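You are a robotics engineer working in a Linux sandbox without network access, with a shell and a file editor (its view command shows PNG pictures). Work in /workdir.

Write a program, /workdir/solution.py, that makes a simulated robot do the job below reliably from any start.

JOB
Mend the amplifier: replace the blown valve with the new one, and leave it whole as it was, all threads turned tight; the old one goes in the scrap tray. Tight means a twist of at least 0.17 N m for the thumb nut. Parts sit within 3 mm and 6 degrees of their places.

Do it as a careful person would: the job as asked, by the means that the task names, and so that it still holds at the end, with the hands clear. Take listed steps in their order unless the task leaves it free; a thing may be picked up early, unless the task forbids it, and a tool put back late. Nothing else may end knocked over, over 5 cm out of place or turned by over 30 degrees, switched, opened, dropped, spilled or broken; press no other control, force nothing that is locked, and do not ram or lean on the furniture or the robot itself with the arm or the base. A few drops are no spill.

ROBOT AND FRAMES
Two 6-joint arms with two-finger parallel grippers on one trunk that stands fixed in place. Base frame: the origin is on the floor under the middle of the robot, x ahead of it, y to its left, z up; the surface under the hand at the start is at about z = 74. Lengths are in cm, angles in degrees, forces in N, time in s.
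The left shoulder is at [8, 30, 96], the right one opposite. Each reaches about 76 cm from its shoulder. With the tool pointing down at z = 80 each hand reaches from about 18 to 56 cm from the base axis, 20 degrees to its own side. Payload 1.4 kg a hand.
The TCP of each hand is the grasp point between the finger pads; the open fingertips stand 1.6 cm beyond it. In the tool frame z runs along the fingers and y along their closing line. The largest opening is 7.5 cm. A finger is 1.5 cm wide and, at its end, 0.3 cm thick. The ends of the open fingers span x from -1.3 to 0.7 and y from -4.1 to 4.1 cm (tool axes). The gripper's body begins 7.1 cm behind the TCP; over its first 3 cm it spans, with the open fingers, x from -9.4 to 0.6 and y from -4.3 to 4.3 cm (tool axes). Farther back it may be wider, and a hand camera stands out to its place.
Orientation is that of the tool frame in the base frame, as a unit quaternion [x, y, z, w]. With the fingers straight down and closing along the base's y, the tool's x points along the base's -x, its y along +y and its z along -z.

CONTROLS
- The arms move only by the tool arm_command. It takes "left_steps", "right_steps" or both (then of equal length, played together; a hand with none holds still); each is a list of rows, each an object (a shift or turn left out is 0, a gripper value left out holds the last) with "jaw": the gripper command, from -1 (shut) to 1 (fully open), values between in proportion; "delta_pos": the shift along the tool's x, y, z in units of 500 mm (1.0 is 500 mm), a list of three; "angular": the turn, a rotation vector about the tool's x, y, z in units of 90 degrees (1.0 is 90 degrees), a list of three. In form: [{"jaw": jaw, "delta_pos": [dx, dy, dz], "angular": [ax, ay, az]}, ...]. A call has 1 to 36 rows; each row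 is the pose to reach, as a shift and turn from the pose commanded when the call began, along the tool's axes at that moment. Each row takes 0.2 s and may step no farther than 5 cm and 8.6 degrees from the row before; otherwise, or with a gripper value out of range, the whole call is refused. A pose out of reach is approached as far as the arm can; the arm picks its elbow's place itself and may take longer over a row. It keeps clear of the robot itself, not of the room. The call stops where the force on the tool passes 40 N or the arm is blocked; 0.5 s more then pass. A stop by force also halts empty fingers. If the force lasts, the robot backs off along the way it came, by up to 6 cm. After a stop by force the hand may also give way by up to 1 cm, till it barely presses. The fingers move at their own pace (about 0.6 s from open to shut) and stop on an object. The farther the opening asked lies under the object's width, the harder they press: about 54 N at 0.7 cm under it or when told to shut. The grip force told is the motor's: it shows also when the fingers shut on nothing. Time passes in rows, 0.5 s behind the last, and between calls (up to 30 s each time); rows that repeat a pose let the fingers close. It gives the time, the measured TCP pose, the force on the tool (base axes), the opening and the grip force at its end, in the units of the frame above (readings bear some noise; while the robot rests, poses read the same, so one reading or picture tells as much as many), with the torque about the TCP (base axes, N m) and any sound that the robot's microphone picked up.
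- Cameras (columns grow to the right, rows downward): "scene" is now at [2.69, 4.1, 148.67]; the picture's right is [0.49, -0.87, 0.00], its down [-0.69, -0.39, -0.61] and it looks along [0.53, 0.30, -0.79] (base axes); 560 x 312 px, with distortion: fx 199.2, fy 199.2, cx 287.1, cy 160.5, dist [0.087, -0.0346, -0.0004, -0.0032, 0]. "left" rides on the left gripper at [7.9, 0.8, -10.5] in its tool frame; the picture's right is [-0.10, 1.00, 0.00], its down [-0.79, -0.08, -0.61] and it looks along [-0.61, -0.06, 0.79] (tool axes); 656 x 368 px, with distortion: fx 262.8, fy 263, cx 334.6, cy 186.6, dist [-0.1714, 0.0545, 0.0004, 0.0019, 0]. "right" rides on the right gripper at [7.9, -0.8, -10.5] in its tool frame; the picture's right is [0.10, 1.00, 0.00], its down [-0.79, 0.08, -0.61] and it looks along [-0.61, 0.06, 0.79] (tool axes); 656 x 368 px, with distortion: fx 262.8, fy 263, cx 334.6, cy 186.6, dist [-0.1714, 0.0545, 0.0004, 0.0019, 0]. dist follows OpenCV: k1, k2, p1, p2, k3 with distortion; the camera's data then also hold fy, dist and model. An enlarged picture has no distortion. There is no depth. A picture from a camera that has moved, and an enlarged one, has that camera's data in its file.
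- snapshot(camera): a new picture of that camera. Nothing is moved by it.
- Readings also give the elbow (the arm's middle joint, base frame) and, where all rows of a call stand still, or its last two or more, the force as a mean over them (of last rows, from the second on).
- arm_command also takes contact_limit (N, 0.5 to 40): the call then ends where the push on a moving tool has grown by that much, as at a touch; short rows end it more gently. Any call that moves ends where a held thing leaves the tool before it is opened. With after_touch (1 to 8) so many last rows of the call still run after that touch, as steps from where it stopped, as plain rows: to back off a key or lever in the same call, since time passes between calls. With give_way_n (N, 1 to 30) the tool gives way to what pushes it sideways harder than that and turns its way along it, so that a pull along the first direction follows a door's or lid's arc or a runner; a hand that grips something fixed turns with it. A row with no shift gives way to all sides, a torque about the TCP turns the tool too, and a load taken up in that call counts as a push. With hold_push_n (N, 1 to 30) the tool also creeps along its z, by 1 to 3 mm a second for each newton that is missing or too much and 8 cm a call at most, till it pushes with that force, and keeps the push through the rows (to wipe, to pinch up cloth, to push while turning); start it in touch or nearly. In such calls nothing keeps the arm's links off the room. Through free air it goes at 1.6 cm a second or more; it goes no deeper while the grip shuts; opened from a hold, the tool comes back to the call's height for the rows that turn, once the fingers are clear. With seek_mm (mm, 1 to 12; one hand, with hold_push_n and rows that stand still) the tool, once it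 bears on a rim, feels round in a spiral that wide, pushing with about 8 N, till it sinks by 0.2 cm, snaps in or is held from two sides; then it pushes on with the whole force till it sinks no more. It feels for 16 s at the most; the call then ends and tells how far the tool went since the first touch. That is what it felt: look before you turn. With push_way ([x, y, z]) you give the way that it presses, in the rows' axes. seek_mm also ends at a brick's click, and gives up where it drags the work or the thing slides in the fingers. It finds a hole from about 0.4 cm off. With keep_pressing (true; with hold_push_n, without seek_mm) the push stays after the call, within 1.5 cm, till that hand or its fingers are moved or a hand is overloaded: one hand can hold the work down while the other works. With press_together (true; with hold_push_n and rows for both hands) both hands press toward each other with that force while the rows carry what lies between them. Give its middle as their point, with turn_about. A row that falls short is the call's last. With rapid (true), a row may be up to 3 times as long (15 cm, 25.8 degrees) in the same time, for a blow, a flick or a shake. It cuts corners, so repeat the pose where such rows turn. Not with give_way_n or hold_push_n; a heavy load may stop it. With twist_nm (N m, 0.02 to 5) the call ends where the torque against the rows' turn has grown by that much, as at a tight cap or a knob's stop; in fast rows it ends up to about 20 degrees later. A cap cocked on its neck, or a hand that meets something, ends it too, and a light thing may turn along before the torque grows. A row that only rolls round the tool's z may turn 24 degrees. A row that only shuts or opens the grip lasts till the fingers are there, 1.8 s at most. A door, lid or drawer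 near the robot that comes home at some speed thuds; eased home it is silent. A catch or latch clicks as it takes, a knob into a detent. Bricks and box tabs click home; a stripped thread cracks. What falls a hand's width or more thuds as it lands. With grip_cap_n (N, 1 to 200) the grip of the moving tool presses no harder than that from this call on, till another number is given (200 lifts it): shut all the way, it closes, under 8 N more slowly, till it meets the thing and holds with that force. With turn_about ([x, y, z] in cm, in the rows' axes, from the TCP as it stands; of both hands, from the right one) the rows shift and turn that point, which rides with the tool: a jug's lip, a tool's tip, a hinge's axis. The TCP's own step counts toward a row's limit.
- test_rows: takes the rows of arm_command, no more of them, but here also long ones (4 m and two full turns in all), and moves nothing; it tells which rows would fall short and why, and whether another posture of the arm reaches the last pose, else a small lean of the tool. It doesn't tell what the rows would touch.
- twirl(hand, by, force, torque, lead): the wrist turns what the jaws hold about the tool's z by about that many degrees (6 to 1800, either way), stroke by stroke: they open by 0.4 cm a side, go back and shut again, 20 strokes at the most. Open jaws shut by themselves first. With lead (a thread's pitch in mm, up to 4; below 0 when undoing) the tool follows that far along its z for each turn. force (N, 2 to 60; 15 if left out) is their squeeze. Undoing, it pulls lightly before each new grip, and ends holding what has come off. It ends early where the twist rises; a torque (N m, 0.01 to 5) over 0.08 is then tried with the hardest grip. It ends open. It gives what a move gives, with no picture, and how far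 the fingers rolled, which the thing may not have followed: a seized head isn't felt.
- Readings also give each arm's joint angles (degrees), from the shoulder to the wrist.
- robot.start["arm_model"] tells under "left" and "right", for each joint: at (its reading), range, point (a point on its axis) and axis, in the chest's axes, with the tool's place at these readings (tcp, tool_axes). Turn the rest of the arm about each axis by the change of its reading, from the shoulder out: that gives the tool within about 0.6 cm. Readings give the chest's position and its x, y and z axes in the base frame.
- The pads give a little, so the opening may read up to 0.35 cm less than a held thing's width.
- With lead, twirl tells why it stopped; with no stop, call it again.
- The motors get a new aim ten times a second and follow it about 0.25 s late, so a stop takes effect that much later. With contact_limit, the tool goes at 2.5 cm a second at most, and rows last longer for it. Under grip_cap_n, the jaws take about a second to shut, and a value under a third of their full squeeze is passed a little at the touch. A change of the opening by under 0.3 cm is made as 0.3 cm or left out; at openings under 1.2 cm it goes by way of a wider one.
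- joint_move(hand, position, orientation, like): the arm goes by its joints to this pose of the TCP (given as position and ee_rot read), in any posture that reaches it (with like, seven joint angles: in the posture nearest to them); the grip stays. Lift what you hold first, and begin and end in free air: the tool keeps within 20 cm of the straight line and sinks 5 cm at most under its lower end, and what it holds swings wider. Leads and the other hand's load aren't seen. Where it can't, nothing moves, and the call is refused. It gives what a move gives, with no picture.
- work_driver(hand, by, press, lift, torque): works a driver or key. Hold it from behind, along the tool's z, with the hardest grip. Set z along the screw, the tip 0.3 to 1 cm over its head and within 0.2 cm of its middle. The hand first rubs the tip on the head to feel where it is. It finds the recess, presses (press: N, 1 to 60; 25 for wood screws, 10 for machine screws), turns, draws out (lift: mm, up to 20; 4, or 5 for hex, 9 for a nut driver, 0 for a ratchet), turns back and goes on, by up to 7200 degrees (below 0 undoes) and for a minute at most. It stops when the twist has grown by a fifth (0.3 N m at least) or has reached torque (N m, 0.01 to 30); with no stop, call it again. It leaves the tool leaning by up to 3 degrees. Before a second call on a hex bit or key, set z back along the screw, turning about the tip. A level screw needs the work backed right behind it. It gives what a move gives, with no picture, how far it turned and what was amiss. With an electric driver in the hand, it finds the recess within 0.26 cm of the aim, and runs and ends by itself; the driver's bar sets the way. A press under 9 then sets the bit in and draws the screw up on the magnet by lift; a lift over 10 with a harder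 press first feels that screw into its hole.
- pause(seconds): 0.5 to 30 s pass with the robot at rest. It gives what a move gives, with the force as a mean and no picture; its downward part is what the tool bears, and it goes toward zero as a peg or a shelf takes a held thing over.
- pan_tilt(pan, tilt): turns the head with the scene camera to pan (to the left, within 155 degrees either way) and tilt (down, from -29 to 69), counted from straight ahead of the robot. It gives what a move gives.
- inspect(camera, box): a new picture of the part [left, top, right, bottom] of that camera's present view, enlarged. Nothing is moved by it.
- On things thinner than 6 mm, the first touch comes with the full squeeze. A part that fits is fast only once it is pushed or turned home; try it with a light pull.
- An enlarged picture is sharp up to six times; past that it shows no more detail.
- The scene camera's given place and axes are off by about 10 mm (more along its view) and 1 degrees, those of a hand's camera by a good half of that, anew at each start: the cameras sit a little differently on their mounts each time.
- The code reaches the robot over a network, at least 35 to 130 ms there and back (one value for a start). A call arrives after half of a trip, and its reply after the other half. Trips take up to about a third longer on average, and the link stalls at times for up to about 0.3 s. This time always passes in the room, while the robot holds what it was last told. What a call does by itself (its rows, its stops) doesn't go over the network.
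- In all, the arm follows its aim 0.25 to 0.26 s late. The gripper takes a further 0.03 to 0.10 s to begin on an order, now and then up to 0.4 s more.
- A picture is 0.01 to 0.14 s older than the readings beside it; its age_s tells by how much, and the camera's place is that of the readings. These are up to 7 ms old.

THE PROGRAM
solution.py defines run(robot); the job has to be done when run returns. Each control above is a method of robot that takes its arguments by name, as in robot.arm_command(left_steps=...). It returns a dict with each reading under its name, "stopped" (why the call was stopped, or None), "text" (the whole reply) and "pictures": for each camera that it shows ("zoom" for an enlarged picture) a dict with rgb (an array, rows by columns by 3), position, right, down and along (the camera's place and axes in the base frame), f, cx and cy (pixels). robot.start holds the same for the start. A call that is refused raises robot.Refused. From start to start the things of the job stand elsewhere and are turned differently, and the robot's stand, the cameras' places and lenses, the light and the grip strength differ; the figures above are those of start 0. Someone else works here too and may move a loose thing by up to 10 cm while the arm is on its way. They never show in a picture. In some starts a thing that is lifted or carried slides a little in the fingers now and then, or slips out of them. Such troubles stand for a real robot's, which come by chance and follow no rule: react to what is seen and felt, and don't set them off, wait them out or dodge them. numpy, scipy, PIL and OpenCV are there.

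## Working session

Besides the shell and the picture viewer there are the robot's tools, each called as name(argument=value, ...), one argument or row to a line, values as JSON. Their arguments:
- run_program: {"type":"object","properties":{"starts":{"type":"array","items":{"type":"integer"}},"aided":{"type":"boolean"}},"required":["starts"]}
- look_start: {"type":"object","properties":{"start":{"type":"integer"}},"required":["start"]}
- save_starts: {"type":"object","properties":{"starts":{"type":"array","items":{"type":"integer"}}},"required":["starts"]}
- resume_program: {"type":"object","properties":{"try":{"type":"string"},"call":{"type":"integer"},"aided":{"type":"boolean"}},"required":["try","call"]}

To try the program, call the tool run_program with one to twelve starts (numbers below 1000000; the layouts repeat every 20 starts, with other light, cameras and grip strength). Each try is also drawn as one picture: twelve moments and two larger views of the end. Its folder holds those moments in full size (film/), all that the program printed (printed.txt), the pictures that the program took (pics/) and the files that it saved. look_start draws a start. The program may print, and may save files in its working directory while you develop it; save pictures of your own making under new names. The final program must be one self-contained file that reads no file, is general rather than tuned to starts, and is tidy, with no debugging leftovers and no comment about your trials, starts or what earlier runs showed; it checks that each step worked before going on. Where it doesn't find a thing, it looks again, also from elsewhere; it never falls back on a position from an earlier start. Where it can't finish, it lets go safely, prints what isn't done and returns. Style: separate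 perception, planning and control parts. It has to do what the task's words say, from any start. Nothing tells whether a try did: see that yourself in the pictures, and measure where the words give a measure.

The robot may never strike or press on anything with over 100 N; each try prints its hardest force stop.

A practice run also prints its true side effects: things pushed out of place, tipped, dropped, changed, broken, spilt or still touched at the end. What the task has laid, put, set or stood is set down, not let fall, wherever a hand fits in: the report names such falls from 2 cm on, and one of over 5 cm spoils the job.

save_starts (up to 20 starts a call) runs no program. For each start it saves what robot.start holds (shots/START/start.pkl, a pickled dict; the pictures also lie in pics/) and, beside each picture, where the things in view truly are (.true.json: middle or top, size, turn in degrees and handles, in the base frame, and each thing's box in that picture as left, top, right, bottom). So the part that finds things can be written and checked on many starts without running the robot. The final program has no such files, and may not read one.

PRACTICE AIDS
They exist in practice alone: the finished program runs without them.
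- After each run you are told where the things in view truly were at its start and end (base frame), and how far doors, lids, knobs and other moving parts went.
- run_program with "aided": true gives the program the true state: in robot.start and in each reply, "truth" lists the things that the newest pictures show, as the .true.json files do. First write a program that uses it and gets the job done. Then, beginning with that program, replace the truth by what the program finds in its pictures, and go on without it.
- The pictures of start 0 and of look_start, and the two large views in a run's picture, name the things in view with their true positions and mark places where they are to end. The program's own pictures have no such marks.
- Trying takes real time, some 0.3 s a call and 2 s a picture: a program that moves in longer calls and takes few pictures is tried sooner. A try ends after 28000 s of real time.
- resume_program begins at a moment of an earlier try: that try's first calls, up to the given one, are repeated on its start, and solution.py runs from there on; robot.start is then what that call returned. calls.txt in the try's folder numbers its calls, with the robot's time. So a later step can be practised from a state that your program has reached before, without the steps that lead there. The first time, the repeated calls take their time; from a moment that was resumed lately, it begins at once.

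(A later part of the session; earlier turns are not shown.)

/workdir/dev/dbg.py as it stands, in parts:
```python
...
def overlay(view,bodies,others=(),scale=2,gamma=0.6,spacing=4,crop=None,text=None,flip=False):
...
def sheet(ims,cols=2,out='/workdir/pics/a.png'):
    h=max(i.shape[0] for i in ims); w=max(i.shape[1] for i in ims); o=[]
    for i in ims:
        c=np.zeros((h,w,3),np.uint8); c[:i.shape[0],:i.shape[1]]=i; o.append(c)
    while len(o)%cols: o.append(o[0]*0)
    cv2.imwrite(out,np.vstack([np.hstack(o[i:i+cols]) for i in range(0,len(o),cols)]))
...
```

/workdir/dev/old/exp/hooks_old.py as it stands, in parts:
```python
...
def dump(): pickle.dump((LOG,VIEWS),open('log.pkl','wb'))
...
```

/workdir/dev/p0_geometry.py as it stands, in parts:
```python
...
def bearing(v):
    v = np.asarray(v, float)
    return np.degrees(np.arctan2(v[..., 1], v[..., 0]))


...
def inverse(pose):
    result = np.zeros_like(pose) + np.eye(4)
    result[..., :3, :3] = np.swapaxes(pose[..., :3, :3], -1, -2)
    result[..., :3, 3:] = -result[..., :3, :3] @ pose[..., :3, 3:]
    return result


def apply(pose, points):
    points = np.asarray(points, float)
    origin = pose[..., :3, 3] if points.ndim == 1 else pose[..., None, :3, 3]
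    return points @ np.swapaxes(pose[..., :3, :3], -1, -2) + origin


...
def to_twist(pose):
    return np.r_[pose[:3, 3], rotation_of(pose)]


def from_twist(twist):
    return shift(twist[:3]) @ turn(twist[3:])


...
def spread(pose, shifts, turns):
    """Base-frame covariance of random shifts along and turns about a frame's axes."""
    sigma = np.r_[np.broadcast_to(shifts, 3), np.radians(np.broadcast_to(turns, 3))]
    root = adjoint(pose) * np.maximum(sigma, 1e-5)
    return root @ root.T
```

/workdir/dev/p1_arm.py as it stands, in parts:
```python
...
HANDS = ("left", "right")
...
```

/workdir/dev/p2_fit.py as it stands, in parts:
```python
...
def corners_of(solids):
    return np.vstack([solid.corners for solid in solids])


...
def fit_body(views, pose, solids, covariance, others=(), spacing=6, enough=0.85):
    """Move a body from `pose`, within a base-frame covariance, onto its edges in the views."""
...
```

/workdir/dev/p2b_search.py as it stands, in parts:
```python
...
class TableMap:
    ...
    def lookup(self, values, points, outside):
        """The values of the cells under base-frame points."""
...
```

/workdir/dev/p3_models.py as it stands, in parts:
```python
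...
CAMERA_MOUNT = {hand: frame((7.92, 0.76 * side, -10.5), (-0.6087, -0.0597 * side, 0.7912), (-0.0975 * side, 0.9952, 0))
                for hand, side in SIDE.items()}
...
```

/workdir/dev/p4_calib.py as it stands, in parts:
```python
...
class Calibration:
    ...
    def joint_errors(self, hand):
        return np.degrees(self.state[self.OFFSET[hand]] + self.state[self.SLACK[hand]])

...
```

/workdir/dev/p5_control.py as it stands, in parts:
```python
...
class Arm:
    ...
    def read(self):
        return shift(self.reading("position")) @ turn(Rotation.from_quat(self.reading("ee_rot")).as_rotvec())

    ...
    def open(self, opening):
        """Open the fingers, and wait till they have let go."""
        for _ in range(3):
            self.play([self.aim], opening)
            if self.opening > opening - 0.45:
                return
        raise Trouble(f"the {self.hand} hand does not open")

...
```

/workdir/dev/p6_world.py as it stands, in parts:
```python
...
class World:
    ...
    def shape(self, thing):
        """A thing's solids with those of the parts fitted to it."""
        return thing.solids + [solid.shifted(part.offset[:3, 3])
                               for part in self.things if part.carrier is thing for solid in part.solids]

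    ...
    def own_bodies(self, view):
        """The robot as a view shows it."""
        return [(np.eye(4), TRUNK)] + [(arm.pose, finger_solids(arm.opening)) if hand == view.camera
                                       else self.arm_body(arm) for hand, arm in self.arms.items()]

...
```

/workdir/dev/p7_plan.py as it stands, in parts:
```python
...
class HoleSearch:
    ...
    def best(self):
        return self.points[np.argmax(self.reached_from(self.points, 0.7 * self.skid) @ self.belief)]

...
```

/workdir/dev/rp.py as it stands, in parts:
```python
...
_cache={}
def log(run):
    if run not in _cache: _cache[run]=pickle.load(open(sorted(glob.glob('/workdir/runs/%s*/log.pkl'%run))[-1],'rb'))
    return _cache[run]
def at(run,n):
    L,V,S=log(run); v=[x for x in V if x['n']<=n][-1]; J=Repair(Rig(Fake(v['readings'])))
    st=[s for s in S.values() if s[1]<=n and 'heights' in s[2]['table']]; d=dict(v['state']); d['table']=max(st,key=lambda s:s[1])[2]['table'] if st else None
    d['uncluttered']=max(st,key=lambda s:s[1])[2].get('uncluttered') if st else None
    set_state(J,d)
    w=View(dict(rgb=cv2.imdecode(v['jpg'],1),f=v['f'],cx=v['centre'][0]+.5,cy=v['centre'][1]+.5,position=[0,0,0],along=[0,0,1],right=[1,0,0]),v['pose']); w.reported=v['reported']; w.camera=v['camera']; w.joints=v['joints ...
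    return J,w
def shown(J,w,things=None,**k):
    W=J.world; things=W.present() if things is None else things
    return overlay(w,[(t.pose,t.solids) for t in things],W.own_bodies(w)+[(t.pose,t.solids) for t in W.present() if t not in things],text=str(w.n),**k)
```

View /workdir/pics/a.png

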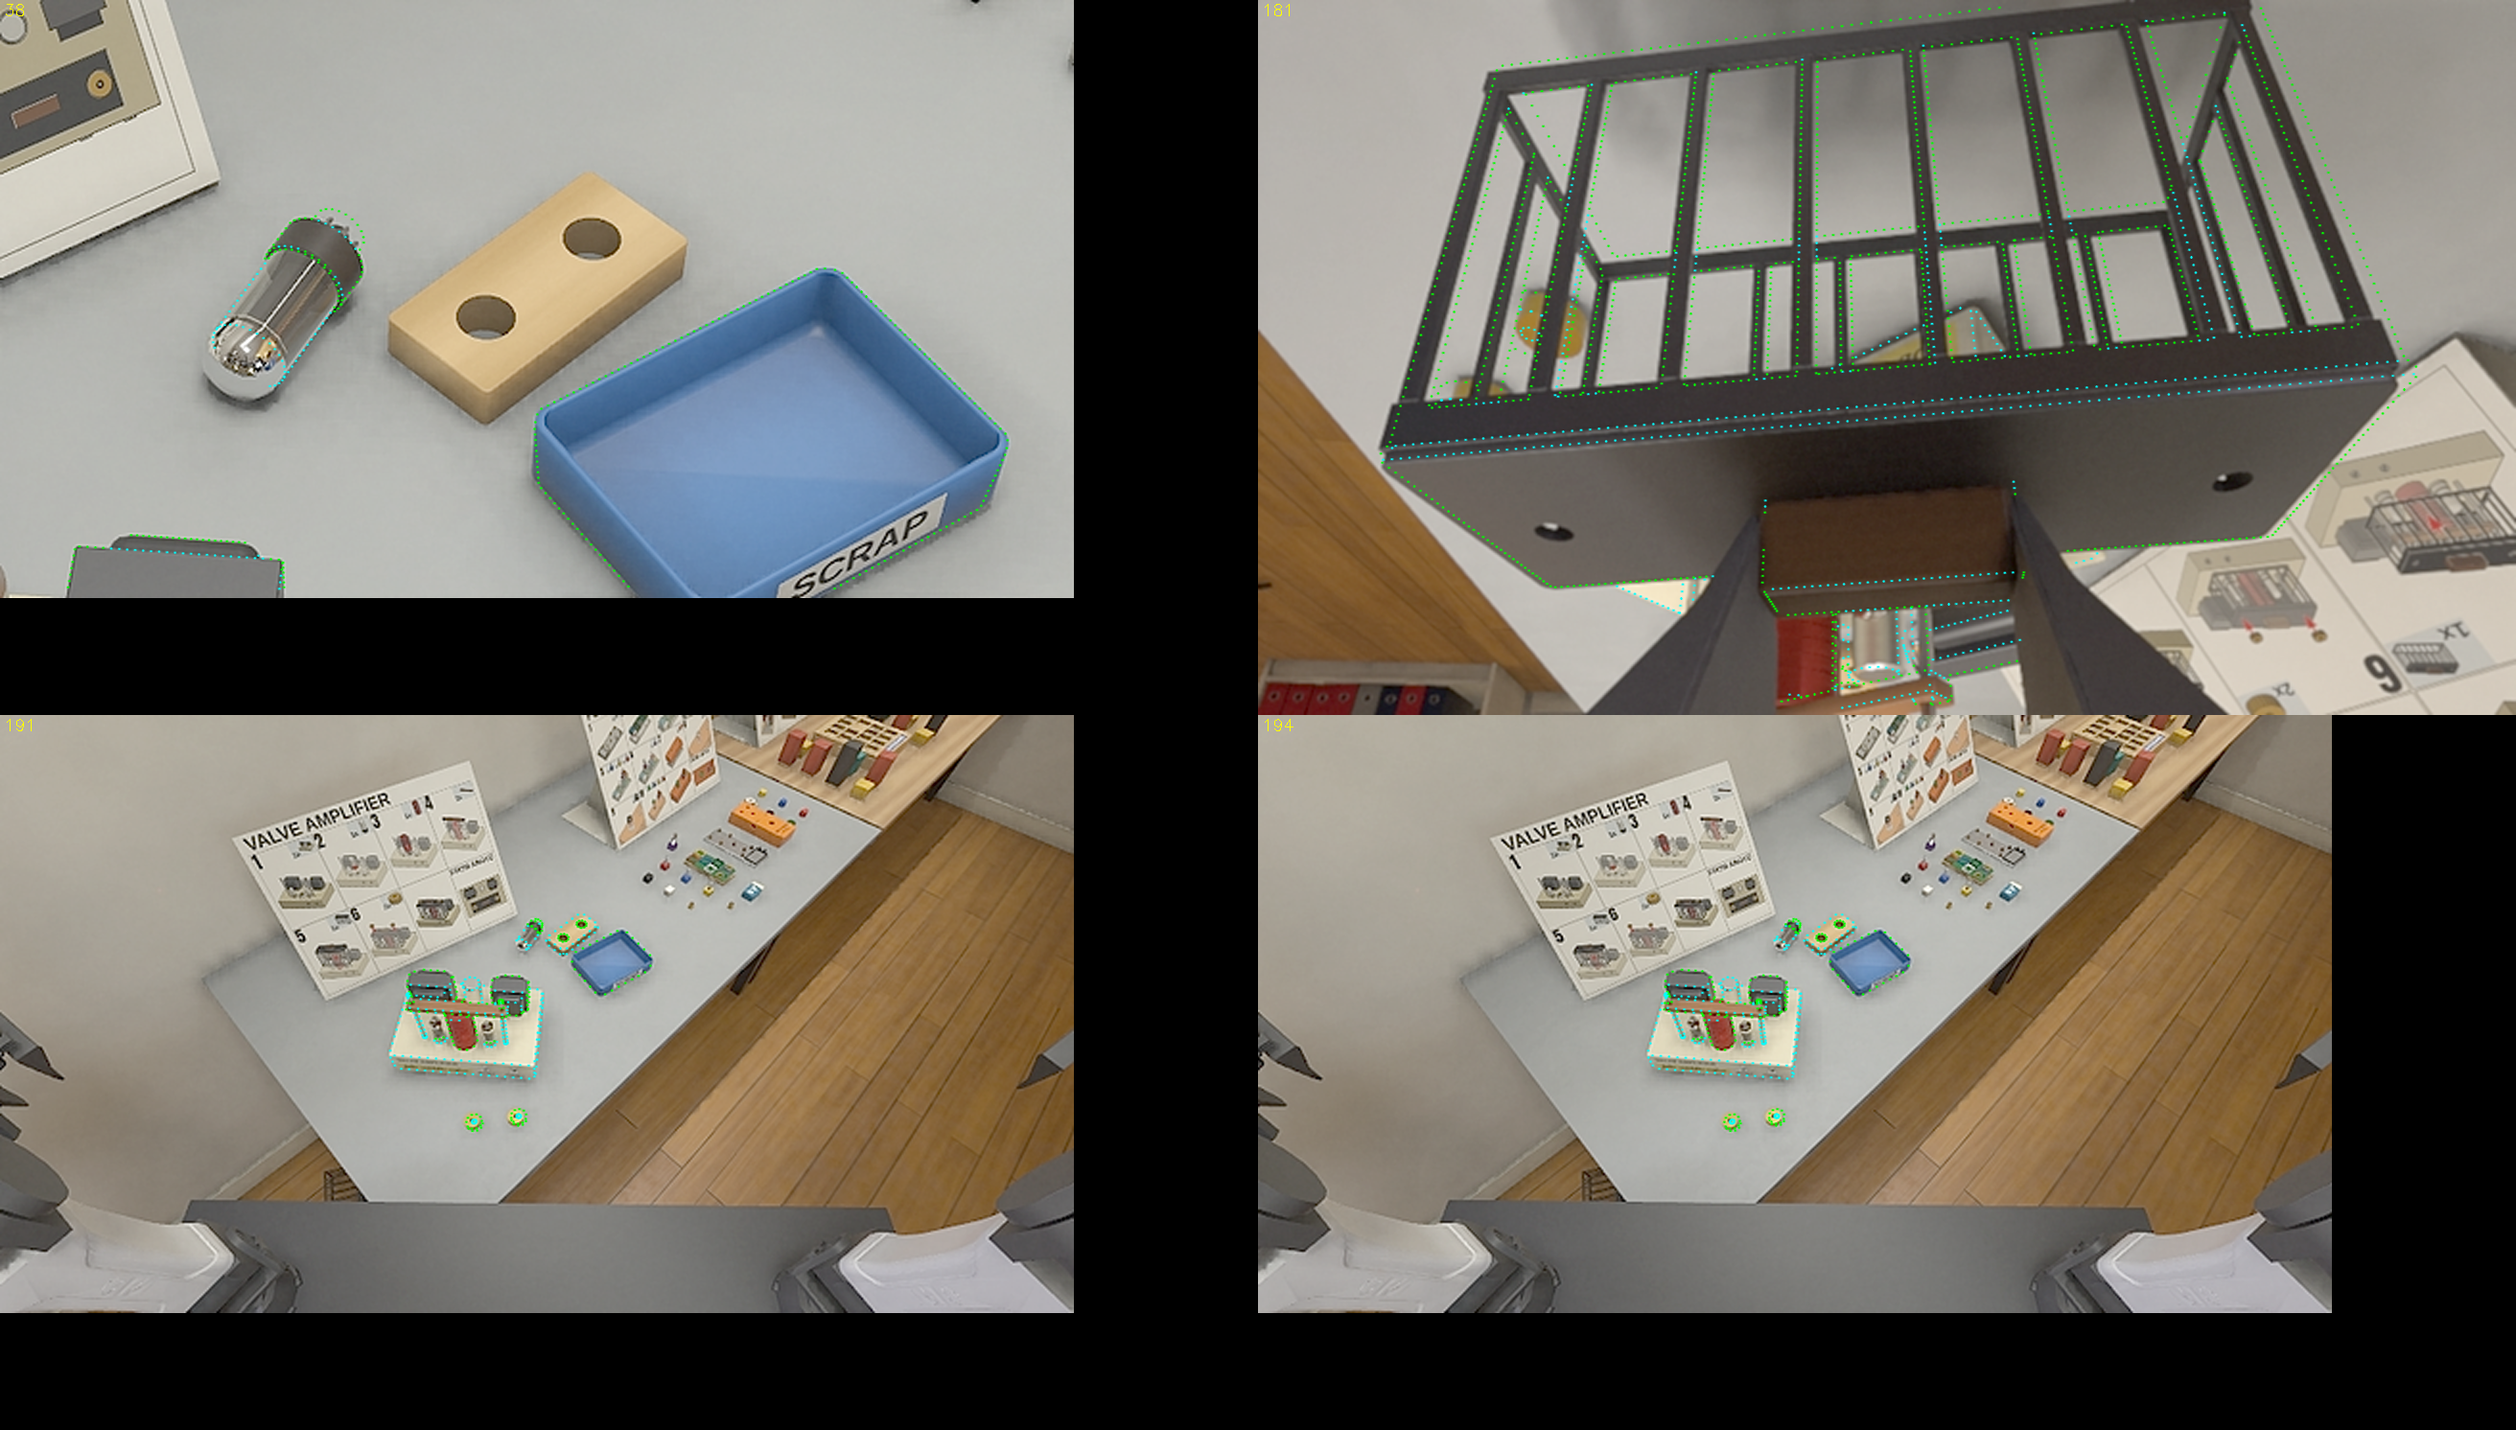

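```bash
cd /workdir/dev; cat > t.py <<'E'
exec(open('/workdir/dev/rp.py').read())
import glob
for d in sorted(glob.glob('/workdir/runs/04[01]_*')):
    run=d.split('/')[-1]
    try:
        L,V,S=log(run); J,w=at(run,S[3][1]+3)
    except Exception as e: print(run,e); continue
    T=J.world.table; out=[]
    for p,pose in J.planner.spots.items():
        out.append('%s %.1f'%(p.name.split()[1],T.lookup(T.inland,apply(pose,corners_of(p.solids)),0).min()))
    print(run,' '.join(out)); _cache.clear()
E
OMP_NUM_THREADS=1 python3 t.py; cat p4_calib.py
```

```text
040_start130 cage 1.0 nut 7.0 nut 19.0 shield 11.0 bar 1.0
040_start131 cage 4.0 nut 19.0 nut 23.0 shield 12.0 bar 4.0
040_start132 cage 2.0 nut 7.0 nut 5.0 shield 3.0 bar 3.0
040_start133 cage 3.0 nut 5.0 nut 4.0 shield 5.0 bar 1.0
040_start134 cage 3.0 nut 4.0 nut 8.0 shield 3.0 bar 5.0
040_start135 cage 2.0 nut 11.0 nut 5.0 shield 21.0 bar 2.0
040_start136 cage 2.0 nut 5.0 nut 6.0 shield 2.0 bar 2.0
040_start137 cage 3.0 nut 9.0 nut 9.0 shield 8.0 bar 4.0
040_start138 cage 3.0 nut 5.0 nut 3.0 shield 8.0 bar 2.0
040_start139 cage 1.0 nut 5.0 nut 5.0 shield 3.0 bar 2.0
040_start141 cage 2.0 nut 5.0 nut 4.0 shield 3.0 bar 1.0
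040_start149 cage 4.0 nut 6.0 nut 9.0 shield 18.0 bar 4.0
041_start140 cage 5.0 nut 5.0 nut 5.0 shield 14.0 bar 2.0
041_start142 cage 4.0 nut 9.0 nut 11.0 shield 7.0 bar 5.0
041_start143 cage 5.0 nut 4.0 shield 4.0 bar 2.0
041_start144 cage 3.0 nut 8.0 nut 16.0 shield 21.0 bar 2.0
041_start145 cage 3.0 nut 10.0 nut 6.0 shield 11.0 bar 2.0
041_start146 cage 1.0 nut 4.0 nut 6.0 shield 3.0 bar 2.0
041_start147 cage 5.0 nut 8.0 nut 17.0 shield 5.0 bar 3.0
041_start148 cage 1.0 nut 6.0 nut 5.0 shield 2.0 bar 1.0
041_start156 cage 1.0 nut 5.0 nut 6.0 shield 3.0 bar 1.0
041_start161 cage 2.0 nut 5.0 nut 4.0 shield 3.0 bar 1.0
041_start164 cage 3.0 nut 33.0 nut 8.0 shield 21.0 bar 2.0
041_start169 cage 4.0 nut 19.0 shield 8.0 bar 2.0


# =============================================================================
# Perception: what the readings get wrong, learned from pictures of the amplifier
# =============================================================================

class Calibration:
    """A Kalman filter over the arms' and the head camera's errors and the amplifier's place.

    Each arm has fixed joint offsets, joint slack that changes as it moves, and a small
    shift of its base. The hand cameras' mounts are measured against the fingers.
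    """

    OFFSET = {"left": slice(0, 6), "right": slice(15, 21)}
    SLACK = {"left": slice(6, 12), "right": slice(21, 27)}
    BASE = {"left": slice(12, 15), "right": slice(27, 30)}
    HEAD, AMPLIFIER, SIZE = slice(30, 36), slice(36, 40), 40
    SLACK_SIGMA = np.radians([0.12, 0.15, 0.15, 0.25, 0.25, 0.25])

    def __init__(self):
        self.state, self.covariance = np.zeros(self.SIZE), np.zeros((self.SIZE, self.SIZE))
        self.loosen(self.HEAD, np.r_[0.6, 0.6, 1.2, np.radians([0.7] * 3)])
        for hand in HANDS:
            self.loosen(self.SLACK[hand], self.SLACK_SIGMA)
            self.loosen_arm(hand)
        self.mount = dict(CAMERA_MOUNT)
        self.amplifier = None

    @property
    def pose(self):
        """The frame that the amplifier's parts ride with."""
        return self.amplifier

    def place_amplifier(self, pose, distance=2.0, angle=4.0):
        self.amplifier = level(pose, TABLE)
        self.covariance[self.AMPLIFIER, :] = self.covariance[:, self.AMPLIFIER] = 0
        self.loosen_amplifier(distance, angle, 0.15)

    def loosen(self, part, sigma):
        self.covariance[part, part] += np.diag(np.square(sigma))

    def loosen_amplifier(self, distance, angle, height=0.0):
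        self.loosen(self.AMPLIFIER, [distance, distance, height, np.radians(angle)])

    def loosen_arm(self, hand):
        self.loosen(self.OFFSET[hand], np.radians([1.0, 1.3, 1.3, 2.2, 2.2, 2.2]))
        self.loosen(self.BASE[hand], [0.35] * 3)

    def arm_moved(self, hand, travel):
        """The slack is forgotten as the joints turn by `travel` degrees."""
        slack, kept = self.SLACK[hand], np.exp(-0.1 - np.abs(travel) / 15)
        self.state[slack] *= kept
        self.covariance[slack, :] *= kept[:, None]
        self.covariance[:, slack] *= kept
        self.loosen(slack, np.sqrt(1 - kept ** 2) * self.SLACK_SIGMA)

    def joint_errors(self, hand):
        return np.degrees(self.state[self.OFFSET[hand]] + self.state[self.SLACK[hand]])

    def true_tool(self, hand, read, joints):
        true = arm_frames(hand, joints + self.joint_errors(hand))[-1]
        return shift(self.state[self.BASE[hand]]) @ true @ inverse(arm_frames(hand, joints)[-1]) @ read

    def joints_for(self, hand, tool):
        """What the joints read when the tool truly stands at this pose."""
        return solve_arm(hand, shift(-self.state[self.BASE[hand]]) @ tool)[0] - self.joint_errors(hand)

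    def margin(self, hand, tool):
        """Degrees to the nearest joint limit; a nearly stretched arm counts as near a limit."""
        joints, stretch = solve_arm(hand, shift(-self.state[self.BASE[hand]]) @ tool)
        return np.min([limit_margin(joints), limit_margin(joints - self.joint_errors(hand)), 5 * stretch - 1], axis=0)

    def true_camera(self, camera, reported, joints):
        if camera == "scene":
            return reported @ from_twist(self.state[self.HEAD])
        return self.true_tool(camera, reported @ inverse(CAMERA_MOUNT[camera]), joints) @ self.mount[camera]

    def camera_jacobian(self, view):
        jacobian = np.zeros((6, self.SIZE))
        if view.camera == "scene":
            jacobian[:, self.HEAD] = adjoint(view.pose)
        else:
            twists = joint_twists(view.camera, view.joints + self.joint_errors(view.camera))
            jacobian[:, self.OFFSET[view.camera]] = jacobian[:, self.SLACK[view.camera]] = twists
            jacobian[:3, self.BASE[view.camera]] = np.eye(3)
        return jacobian

    def amplifier_jacobian(self, view):
        """How the amplifier seems to move, for this view, with each error."""
        jacobian = -self.camera_jacobian(view)
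        jacobian[:, self.AMPLIFIER] = adjoint(self.amplifier)[:, [0, 1, 2, 5]]
        return jacobian

    def camera_doubt(self, view):
        jacobian = self.camera_jacobian(view)
        return jacobian @ self.covariance @ jacobian.T + spread(view.pose, 0.02, 0.1)

    def amplifier_doubt(self, view):
        jacobian = self.amplifier_jacobian(view)
        return jacobian @ self.covariance @ jacobian.T + spread(view.pose, 0.02, 0.1)

    def surprise(self, view, fit):
        """The amplifier's seen displacement, its noise, and their ratio."""
        seen = adjoint(self.amplifier) @ to_twist(inverse(self.amplifier) @ fit.pose)
        noise = fit.covariance + spread(fit.pose @ shift(0, 0, 10), 0.015, 0.1)
        return seen, noise, np.sqrt(seen @ np.linalg.solve(self.amplifier_doubt(view) + noise, seen))

    def learn(self, view, fit):
        seen, noise, _ = self.surprise(view, fit)
        jacobian = self.amplifier_jacobian(view)
        gain = self.covariance @ jacobian.T @ np.linalg.inv(jacobian @ self.covariance @ jacobian.T + noise)
        self.state += gain @ seen
        keep = np.eye(self.SIZE) - gain @ jacobian
        self.covariance = keep @ self.covariance @ keep.T + gain @ noise @ gain.T
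        *moved, turned = self.state[self.AMPLIFIER]
        self.amplifier = self.amplifier @ shift(moved) @ turn_z(np.degrees(turned))
        self.state[self.AMPLIFIER] = 0
```

```bash
cd /workdir/dev; cat > t.py <<'E'
exec(open('/workdir/dev/rp.py').read())
np.set_printoptions(precision=2,suppress=True,linewidth=200)
run='041_start143'
L,V,S=log(run); ims=[]
for n in (19,21,23,25,45,52,59,90,146):
    J,w=at(run,n); W=J.world; C=W.calibration
    a=[t for t in w.truth if t['name']=='valve amplifier'][0]
    print(n,w.camera,'q',w.joints,'err',C.joint_errors('left'),'base',C.state[12:15],'amp',apply(C.amplifier,(0,3.78,8.6)),'%.1f'%bearing(C.amplifier[:3,0]),a['centre'],a['yaw'])
    ims.append(shown(J,w))
print('mount',[ (to_twist(inverse(CAMERA_MOUNT[h])@C.mount[h])*[1,1,1,57,57,57]) for h in HANDS])
sheet(ims,3)
E
OMP_NUM_THREADS=1 python3 t.py; grep -n "def sheet" -A12 dbg.py
```

```text
19 left q [-25.6  -0.4 108.2  61.   -1.    4. ] err [0. 0. 0. 0. 0. 0.] base [0. 0. 0.] amp [42.88 11.5  82.62] -74.4 [41.4, 11.6, 82.6] -74.0
21 left q [-49.7  14.1  98.3  67.   16.6 -79.7] err [-0.   -1.21 -0.92 -0.86  0.98  0.54] base [-0.03  0.03  0.1 ] amp [43.02 11.36 82.6 ] -74.5 [41.4, 11.6, 82.6] -74.0
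23 left q [  0.3  20.6  93.6  68.5 -25.5  89.4] err [-1.27 -0.16 -1.48 -1.48  0.74 -0.74] base [-0.21 -0.27  0.13] amp [43.14 11.3  82.59] -74.5 [41.4, 11.6, 82.6] -74.0
25 left q [-40.8  -5.6 120.6  54.9  10.3 -39.6] err [-0.79  4.21 -6.14 -1.73  1.11 -0.22] base [-0.78  0.57  0.52] amp [44.04 10.62 82.54] -74.7 [41.4, 11.6, 82.6] -74.0
45 left q [-22.4  15.7  90.9  66.3  -0.9  -0.6] err [-1.7   3.72 -5.29 -1.5   0.86 -0.36] base [-1.19  0.82  0.43] amp [43.23 10.36 82.56] -75.5 [41.4, 11.6, 82.6] -74.0
52 left q [-22.1  16.5  99.6  56.   -1.1  -0.7] err [-1.64  2.93 -5.69 -0.44  1.13 -0.24] base [-1.11  0.71  0.12] amp [43.18 10.41 82.58] -75.4 [41.4, 11.6, 82.6] -74.0
59 left q [-23.9  17.3  98.6  71.3  -8.1 104.9] err [-1.6   2.7  -4.91 -1.09  1.06 -0.21] base [-1.08  0.69  0.41] amp [43.2  10.41 82.56] -75.5 [41.4, 11.6, 82.6] -74.0
90 left q [-24.3  17.3  98.5  70.4 -10.  105.1] err [-1.6   2.93 -4.87 -1.18  1.05 -0.21] base [-1.08  0.69  0.41] amp [43.2  10.41 82.56] -75.5 [41.4, 11.6, 82.6] -74.0
146 left q [-35.9  43.4  47.7  82.   -0.8  -1.4] err [-1.6   2.94 -4.87 -1.18  1.05 -0.21] base [-1.08  0.69  0.41] amp [43.2  10.41 82.56] -75.5 [41.1, 11.8, 82.6] -77.0
mount [array([ 0.11, -0.19, -1.14, -0.63,  0.3 ,  0.09]), array([ 0.32,  0.19, -0.99, -0.69,  0.25,  0.12])]
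14:def sheet(ims,cols=2,out='/workdir/pics/a.png'):
15-    h=max(i.shape[0] for i in ims); w=max(i.shape[1] for i in ims); o=[]
16-    for i in ims:
17-        c=np.zeros((h,w,3),np.uint8); c[:i.shape[0],:i.shape[1]]=i; o.append(c)
18-    while len(o)%cols: o.append(o[0]*0)
19-    cv2.imwrite(out,np.vstack([np.hstack(o[i:i+cols]) for i in range(0,len(o),cols)]))
20-def tw(T):
21-    t=to_twist(T); return np.r_[t[:3],np.degrees(t[3:])]
22-def true(r,name): return [t for t in r.get('truth',[]) if t['name']==name and 'centre' in t]
23-def true_amp(r):
24-    c=true(r,'guard cage')[0]; a=true(r,'valve amplifier')[0]
25-    return shift(c['centre'][0],c['centre'][1],74)@turn_z(c['yaw'])
```

View /workdir/pics/a.png

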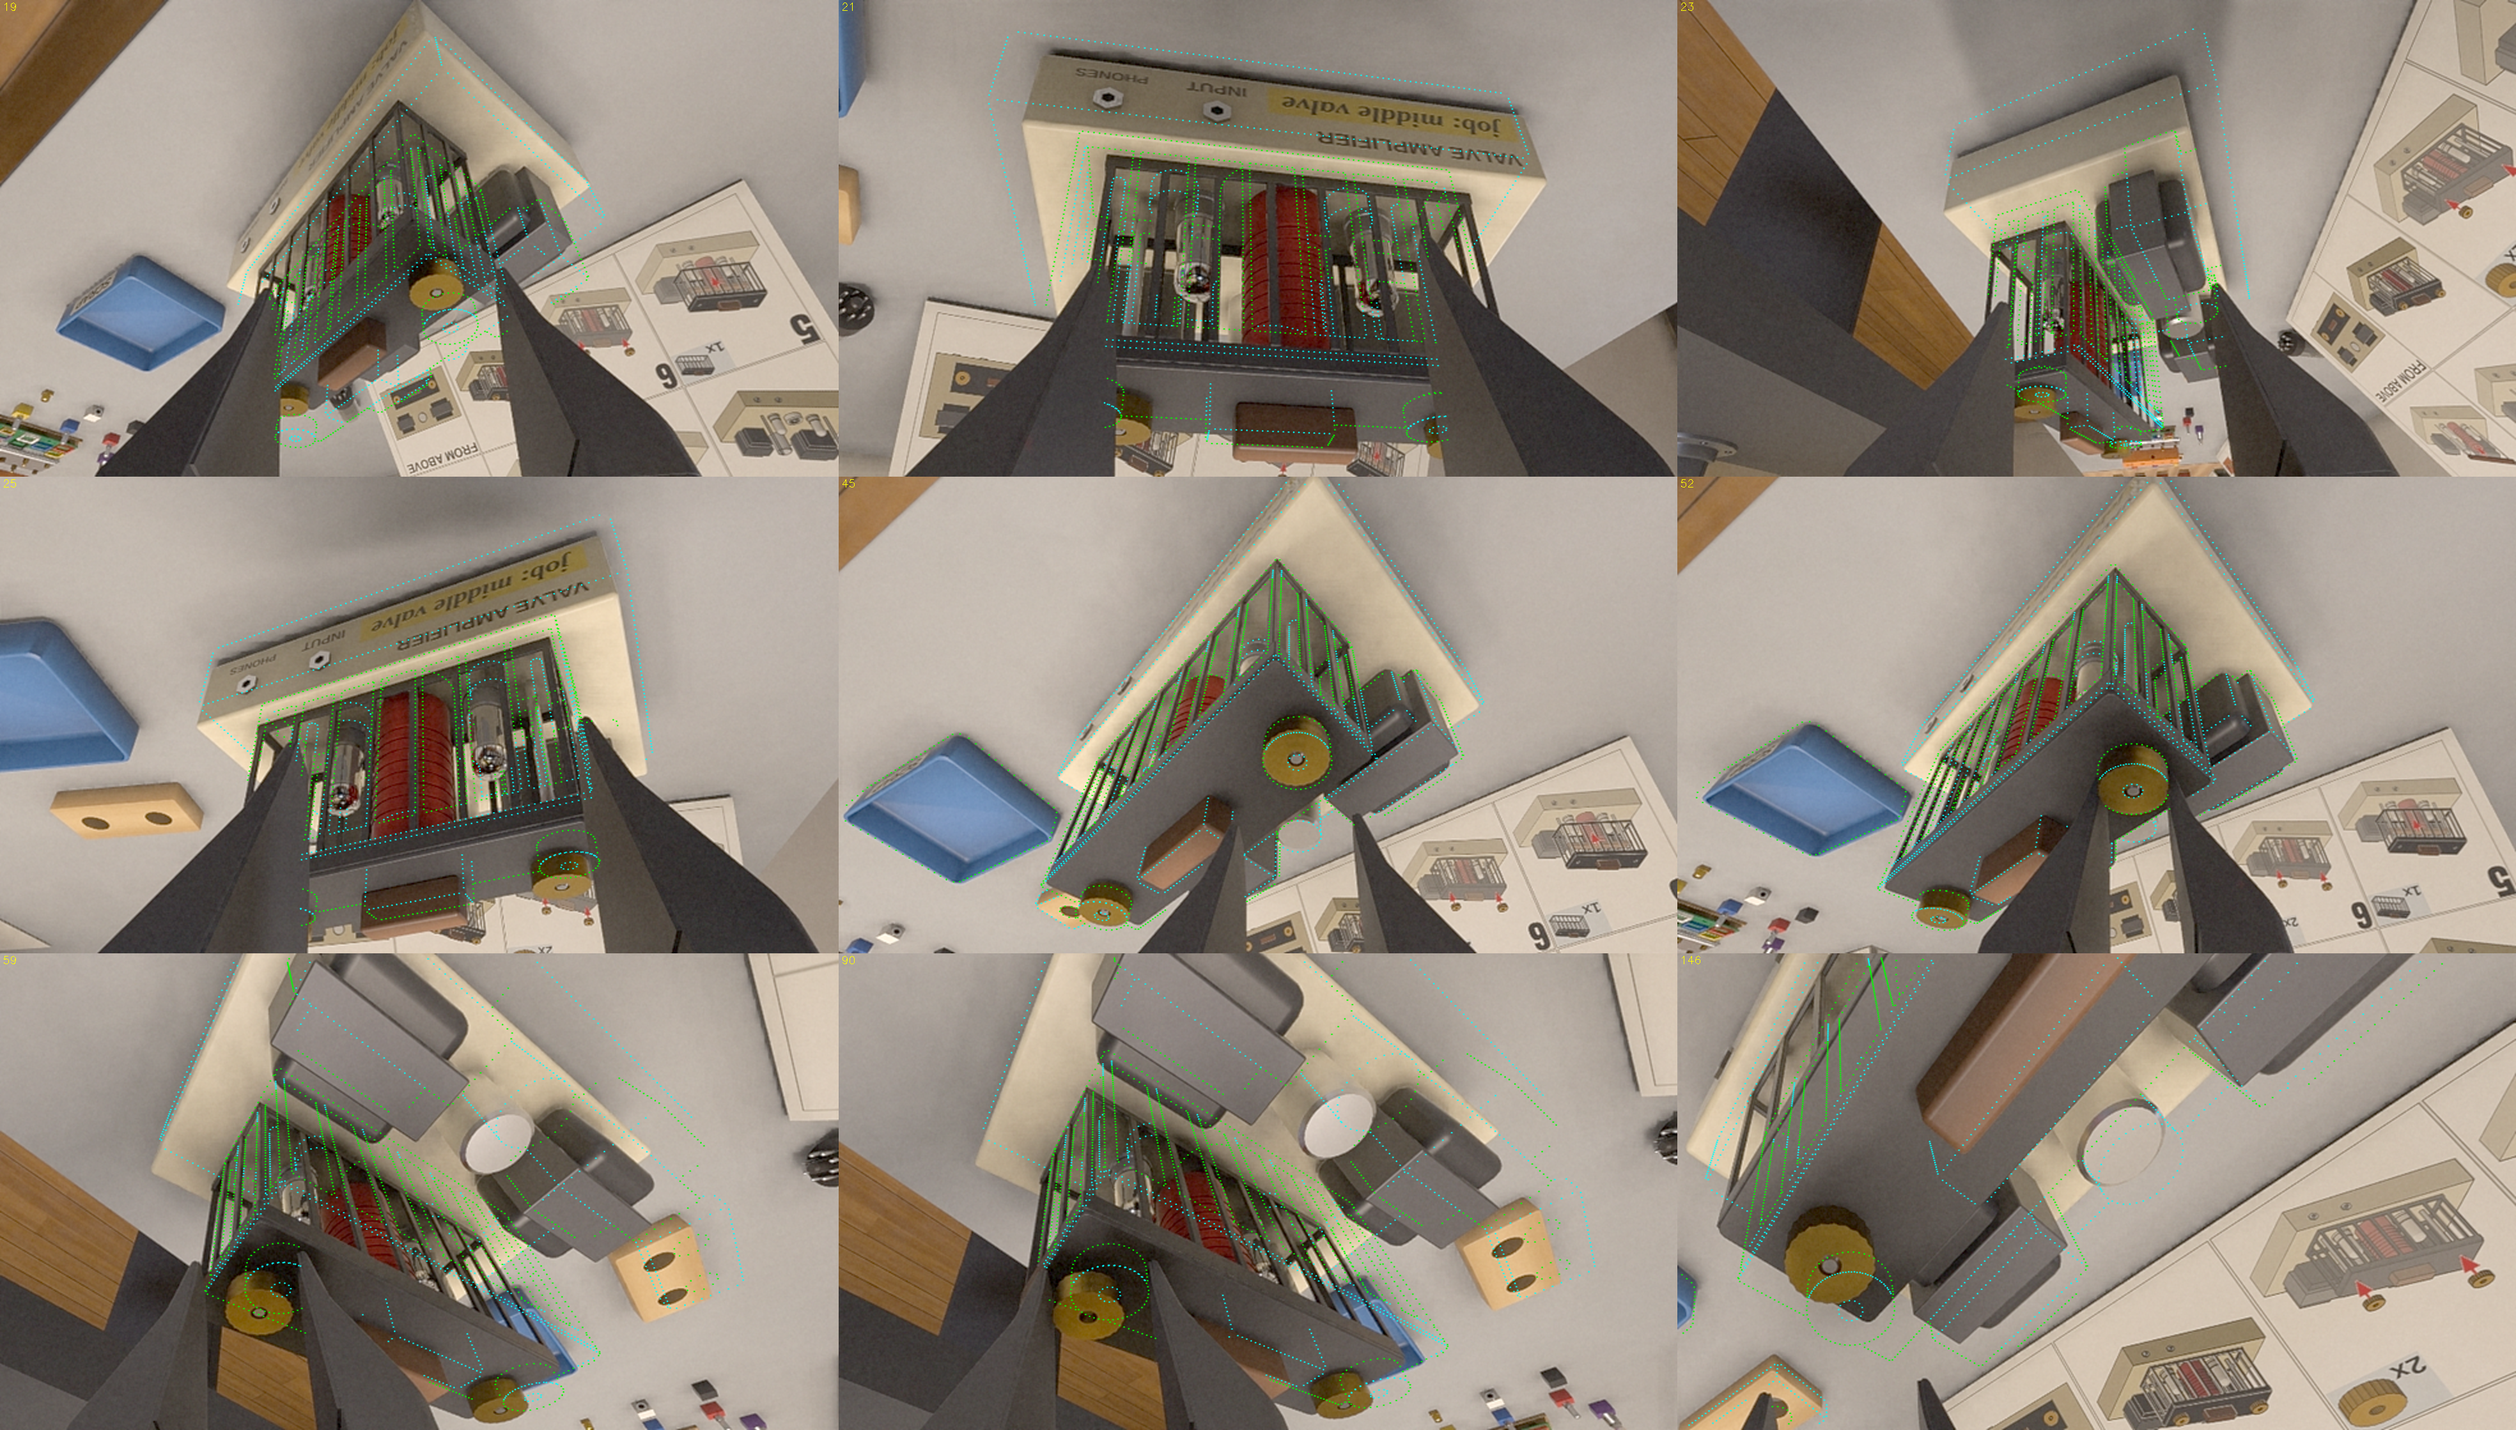

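```bash
cd /workdir/dev; cat > t.py <<'E'
exec(open('/workdir/dev/rp.py').read())
np.set_printoptions(precision=2,suppress=True,linewidth=200)
for d in sorted(glob.glob('/workdir/runs/04[01]_*')):
    run=d.split('/')[-1]
    L,V,S=log(run); J,w=at(run,19); C=J.world.calibration
    rep=inverse(J.arms[w.camera].read)@w.reported
    tr=open(d+'/trace.txt').read().split('== step 1')[0]
    import re
    print(run[-3:],'rep',to_twist(inverse(CAMERA_MOUNT[w.camera])@rep)*[1,1,1,57,57,57],*[ (to_twist(inverse(CAMERA_MOUNT[h])@C.mount[h])*[1,1,1,57,57,57]) for h in HANDS],'f %.0f'%J.rig.lenses['left']['f'],' '.join(re.findall(r'learn [lr]\w+ fit \S+ surprise (\S+)',tr))); _cache.clear()
E
OMP_NUM_THREADS=1 python3 t.py
```

```text
130 rep [ 0.01  0.07  0.07  0.04 -0.   -0.06] [-0.48 -0.09 -0.32 -0.1   0.26 -0.28] [-0.52 -0.44  1.1  -0.49  0.16 -0.45] f 263 2.6 3.1 0.6 1.9 1.8 1.8
131 rep [-0.03 -0.03 -0.06  0.04 -0.05  0.05] [ 0.29 -0.53 -0.76 -0.64 -0.27 -0.42] [-0.12 -0.2  -0.16 -0.38 -0.02 -0.12] f 263 1.7 2.1 2.9 1.1 2.8 1.2
132 rep [ 0.07 -0.01  0.03  0.01 -0.1  -0.04] [ 0.41  0.23 -1.11 -0.46  0.32 -0.06] [ 0.8  -0.1   1.66 -0.77 -0.44 -0.02] f 263 1.5 2.2 2.1 3.1 1.9 1.9
133 rep [ 0.11 -0.06 -0.07  0.01  0.02  0.04] [-0.21 -0.23  1.01  0.01  0.66  0.08] [-0.14  0.32  1.3   0.1  -0.36 -1.  ] f 263 2.4 2.2 2.4 0.7 2.3 1.5
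134 rep [ 0.01  0.06  0.09  0.03  0.05 -0.22] [-0.19  0.3  -0.12 -0.16 -0.17  0.21] [-0.31  0.21  0.24 -0.51  0.21  0.22] f 263 2.6 1.8 2.4 1.5 1.4 1.1
135 rep [-0.06  0.    0.02  0.    0.11  0.04] [ 0.25 -0.73  0.3  -0.15  0.25 -0.26] [-0.45 -0.36 -0.19 -0.45 -0.26  0.53] f 263 2.1 2.0 1.4 2.0 3.0 3.3
136 rep [ 0.01 -0.04 -0.04 -0.05 -0.07 -0.08] [ 0.27  0.14  0.18 -0.5  -0.24 -0.16] [-0.11 -0.38  0.15 -0.7   0.86  0.27] f 263 2.1 2.1 1.1 1.5 1.1
137 rep [ 0.09 -0.01  0.02 -0.06  0.07 -0.09] [-0.14  0.16 -0.1  -0.6  -0.1   0.33] [-0.33  0.18 -0.07  0.06 -0.11 -0.4 ] f 263 1.8 2.4 1.7 1.7 2.9 1.9
138 rep [0.13 0.01 0.03 0.32 0.   0.17] [-0.41 -0.07 -0.41 -0.31  0.09 -0.48] [-0.57  0.05 -0.5  -0.38 -0.23  0.37] f 263 1.9 2.0 2.6 1.8 2.5 2.4
139 rep [ 0.03  0.1   0.11 -0.07  0.   -0.04] [ 0.01 -0.24 -0.39 -0.1  -0.31  0.38] [-0.23 -0.07  0.23 -0.73  0.13 -0.27] f 263 2.1 3.0 3.3 1.6 2.6 1.6
141 rep [-0.08 -0.04 -0.09 -0.05 -0.09  0.11] [ 0.07 -0.31  0.52  0.21 -0.06 -0.35] [ 0.59 -0.43 -0.65 -0.58 -0.39 -0.5 ] f 263 1.8 2.3 4.2 3.1 1.8 1.7Traceback (most recent call last):
  File "/workdir/dev/t.py", line 6, in <module>
    rep=inverse(J.arms[w.camera].read)@w.reported
                ~~~~~~^^^^^^^^^^
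KeyError: 'scene'
```

```bash
cd /workdir/dev; sed -n '/^class Fit/,$p' p2_fit.py
```

```text
class Fit:
    """A body's fitted pose, its base-frame covariance, and how well pictures bear it out."""

    def __init__(self, pose, covariance=None, support=0.0, amount=0.0, score=-np.inf):
        self.pose, self.covariance = pose, covariance
        self.support, self.amount, self.score = support, amount, score


class EdgeMatch:
    """The linearised problem of laying predicted edges on found ones."""

    FLOOR = 0.12
    SHARED = 0.15

    def __init__(self, edges, scales, prior, offset):
        self.jacobian = np.vstack([e.jacobian / s for e, s in zip(edges, scales)])
        self.places = np.vstack([e.places / s for e, s in zip(edges, scales)])
        self.quality = np.vstack([e.quality for e in edges])
        self.weights = np.concatenate([e.weights for e in edges])
        self.prior, self.stiffness, self.offset = prior, np.linalg.inv(prior), offset

    def match(self, twist, sigma):
        miss = self.places - (self.jacobian @ twist)[:, None]
        return self.quality * np.exp(-0.5 * (miss / sigma) ** 2)

    def score(self, twist):
        total = twist + self.offset
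        seen = self.weights @ np.log((self.FLOOR + self.match(twist, 1.0).max(1)) / (self.FLOOR + 0.2))
        return self.SHARED * seen - 0.5 * total @ self.stiffness @ total

    def refine(self, twist, sigmas):
        for sigma in sigmas:
            match = self.match(twist, sigma) ** 1.5
            share = match / (self.FLOOR + match.sum(1, keepdims=True))
            weighted = self.jacobian.T * (self.SHARED * self.weights / min(sigma, 0.6) ** 2)
            self.information = (weighted * share.sum(1)) @ self.jacobian
            twist = np.linalg.solve(self.information + self.stiffness,
                                    weighted @ (share * self.places).sum(1) - self.stiffness @ self.offset)
        return twist

    def result(self, pose, twist):
        amount = self.weights @ (self.match(twist, 1.2).max(1) > 0.15)
        posterior = adjoint(pose) @ np.linalg.inv(self.information + self.stiffness) @ adjoint(pose).T
        return Fit(pose, posterior, amount / self.weights.sum(), amount, self.score(twist))

    def distinct(self, twists, count):
        chosen = []
        for twist in twists:
            if all(np.abs(self.jacobian @ (twist - other)).mean() > 1.2 for other in chosen):
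                chosen.append(twist)
            if len(chosen) == count:
                break
        return chosen

    def candidates(self, count=3000):
        """A few different twists that score well, the best first."""
        random = np.random.default_rng(0)
        draws = random.standard_normal((count, 6)) @ np.linalg.cholesky(self.prior).T - self.offset
        draws[0] = 0
        grid = np.arange(-40, 41)
        near = self.quality[:, :, None] * np.exp(-0.5 * ((self.places[:, :, None] - grid) / 2.0) ** 2)
        table = (np.log(self.FLOOR + near.max(1)) * self.weights[:, None]).astype(np.float32)
        moves = (draws @ self.jacobian.T).astype(np.float32)
        scores = table[np.arange(len(table)), np.clip(np.rint(moves), -40, 40).astype(int) + 40].sum(1)
        guesses = self.distinct(draws[np.argsort(-scores)[:400]], 14)
        refined = [self.refine(guess, (3, 2.5, 2, 2, 1.5, 1.2, 1)) for guess in guesses]
        return self.distinct(sorted(refined, key=self.score, reverse=True), 4)


def fit_body(views, pose, solids, covariance, others=(), spacing=6, enough=0.85):
    """Move a body from `pose`, within a base-frame covariance, onto its edges in the views."""
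    prior = adjoint(inverse(pose)) @ covariance @ adjoint(inverse(pose)).T + 1e-10 * np.eye(6)

    def pose_problem(current, limit):
        edges = [Edges(view, current, solids, others, spacing * (1 if limit < 10 else 1.4)) for view in views]
        edges = [e for e in edges if len(e.points) >= 6]
        if not edges:
            return None, 0
        reaches = [3 * np.sqrt(np.percentile(((e.jacobian @ prior) * e.jacobian).sum(1), 80)) + 3
                   for e in edges]
        reaches = [max(4.0, min(r, limit * r / max(reaches))) for r in reaches]
        scales = [max(1.0, r / 24) for r in reaches]
        for e, reach, scale in zip(edges, reaches, scales):
            e.search(reach, scale)
        return EdgeMatch(edges, scales, prior, to_twist(inverse(pose) @ current)), max(reaches)

    def settle(current, reach):
        for _ in range(7):
            problem, reach = pose_problem(current, reach / 2.2)
            if problem is None:
                return Fit(pose)
            if reach > 4:
                schedules = ((5, 4, 3, 2.5, 2, 1.5, 1.2, 1, 1), (2, 1.5, 1.2, 1, 1), (1, 1, 1))
            else:
                schedules = ((1.5, 1.2, 1, 0.8, 0.8, 0.8),)
            twist = max((problem.refine(np.zeros(6), s) for s in schedules), key=problem.score)
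            current = current @ from_twist(twist)
            if reach <= 4 and np.abs(problem.jacobian @ twist).mean() < 0.3:
                break
        return problem.result(current, twist)

    best = Fit(pose)
    first, first_reach = pose_problem(pose, np.inf)
    for guess in first.candidates() if first else ():
        fit = settle(pose @ from_twist(guess), first_reach)
        if fit.score > best.score:
            best = fit
        if best.support >= enough:
            break
    return best
```

```bash
cd /workdir/dev; cat > t.py <<'E'
exec(open('/workdir/dev/rp.py').read())
np.set_printoptions(precision=2,suppress=True,linewidth=200)
run='041_start143'
L,V,S=log(run); D=[]; ims=[]
rng=np.random.default_rng(0)
for n in (19,21,23,25,45,52,59):
    J,w=at(run,n); W=J.world; C=W.calibration
    A=C.amplifier; best=None; shape=W.shape(W.chassis); others=W.own_bodies(w); sups=[]
    for i in range(7):
        g=A if i==0 else w.pose@from_twist(rng.normal(0,1,6)*[.6,.6,.6,.025,.025,.025])@inverse(w.pose)@A
        f=fit_body([w],g,shape,spread(w.pose,0.8,2),others); f=fit_body([w],f.pose,shape,spread(w.pose,0.3,0.7),others); sups.append(f.support)
        if best is None or f.support>best.support: best=f
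    print(n,np.array(sups),best.amount,flush=True)
    D.append((n,w.joints,w.reported,inverse(best.pose)@w.pose))
    ims.append(overlay(w,[(best.pose,shape)],others,text=str(n)))
pickle.dump((D,C.mount['left']),open('D143.pkl','wb'))
sheet(ims[:4],2)
E
OMP_NUM_THREADS=1 python3 t.py
```

```text
19 [0.87 0.87 0.87 0.87 0.87 0.88 0.88] 583.3699999999999
21 [0.85 0.85 0.85 0.85 0.85 0.85 0.85] 655.3099999999998
23 [0.82 0.82 0.81 0.81 0.82 0.82 0.82] 460.91
25 [0.83 0.83 0.83 0.83 0.83 0.83 0.83] 591.3399999999999
45 [0.91 0.91 0.91 0.91 0.91 0.91 0.91] 686.3399999999999
52 [0.88 0.88 0.88 0.88 0.88 0.88 0.88] 637.1899999999998
59 [0.77 0.78 0.77 0.77 0.78 0.78 0.78] 602.1599999999999
```

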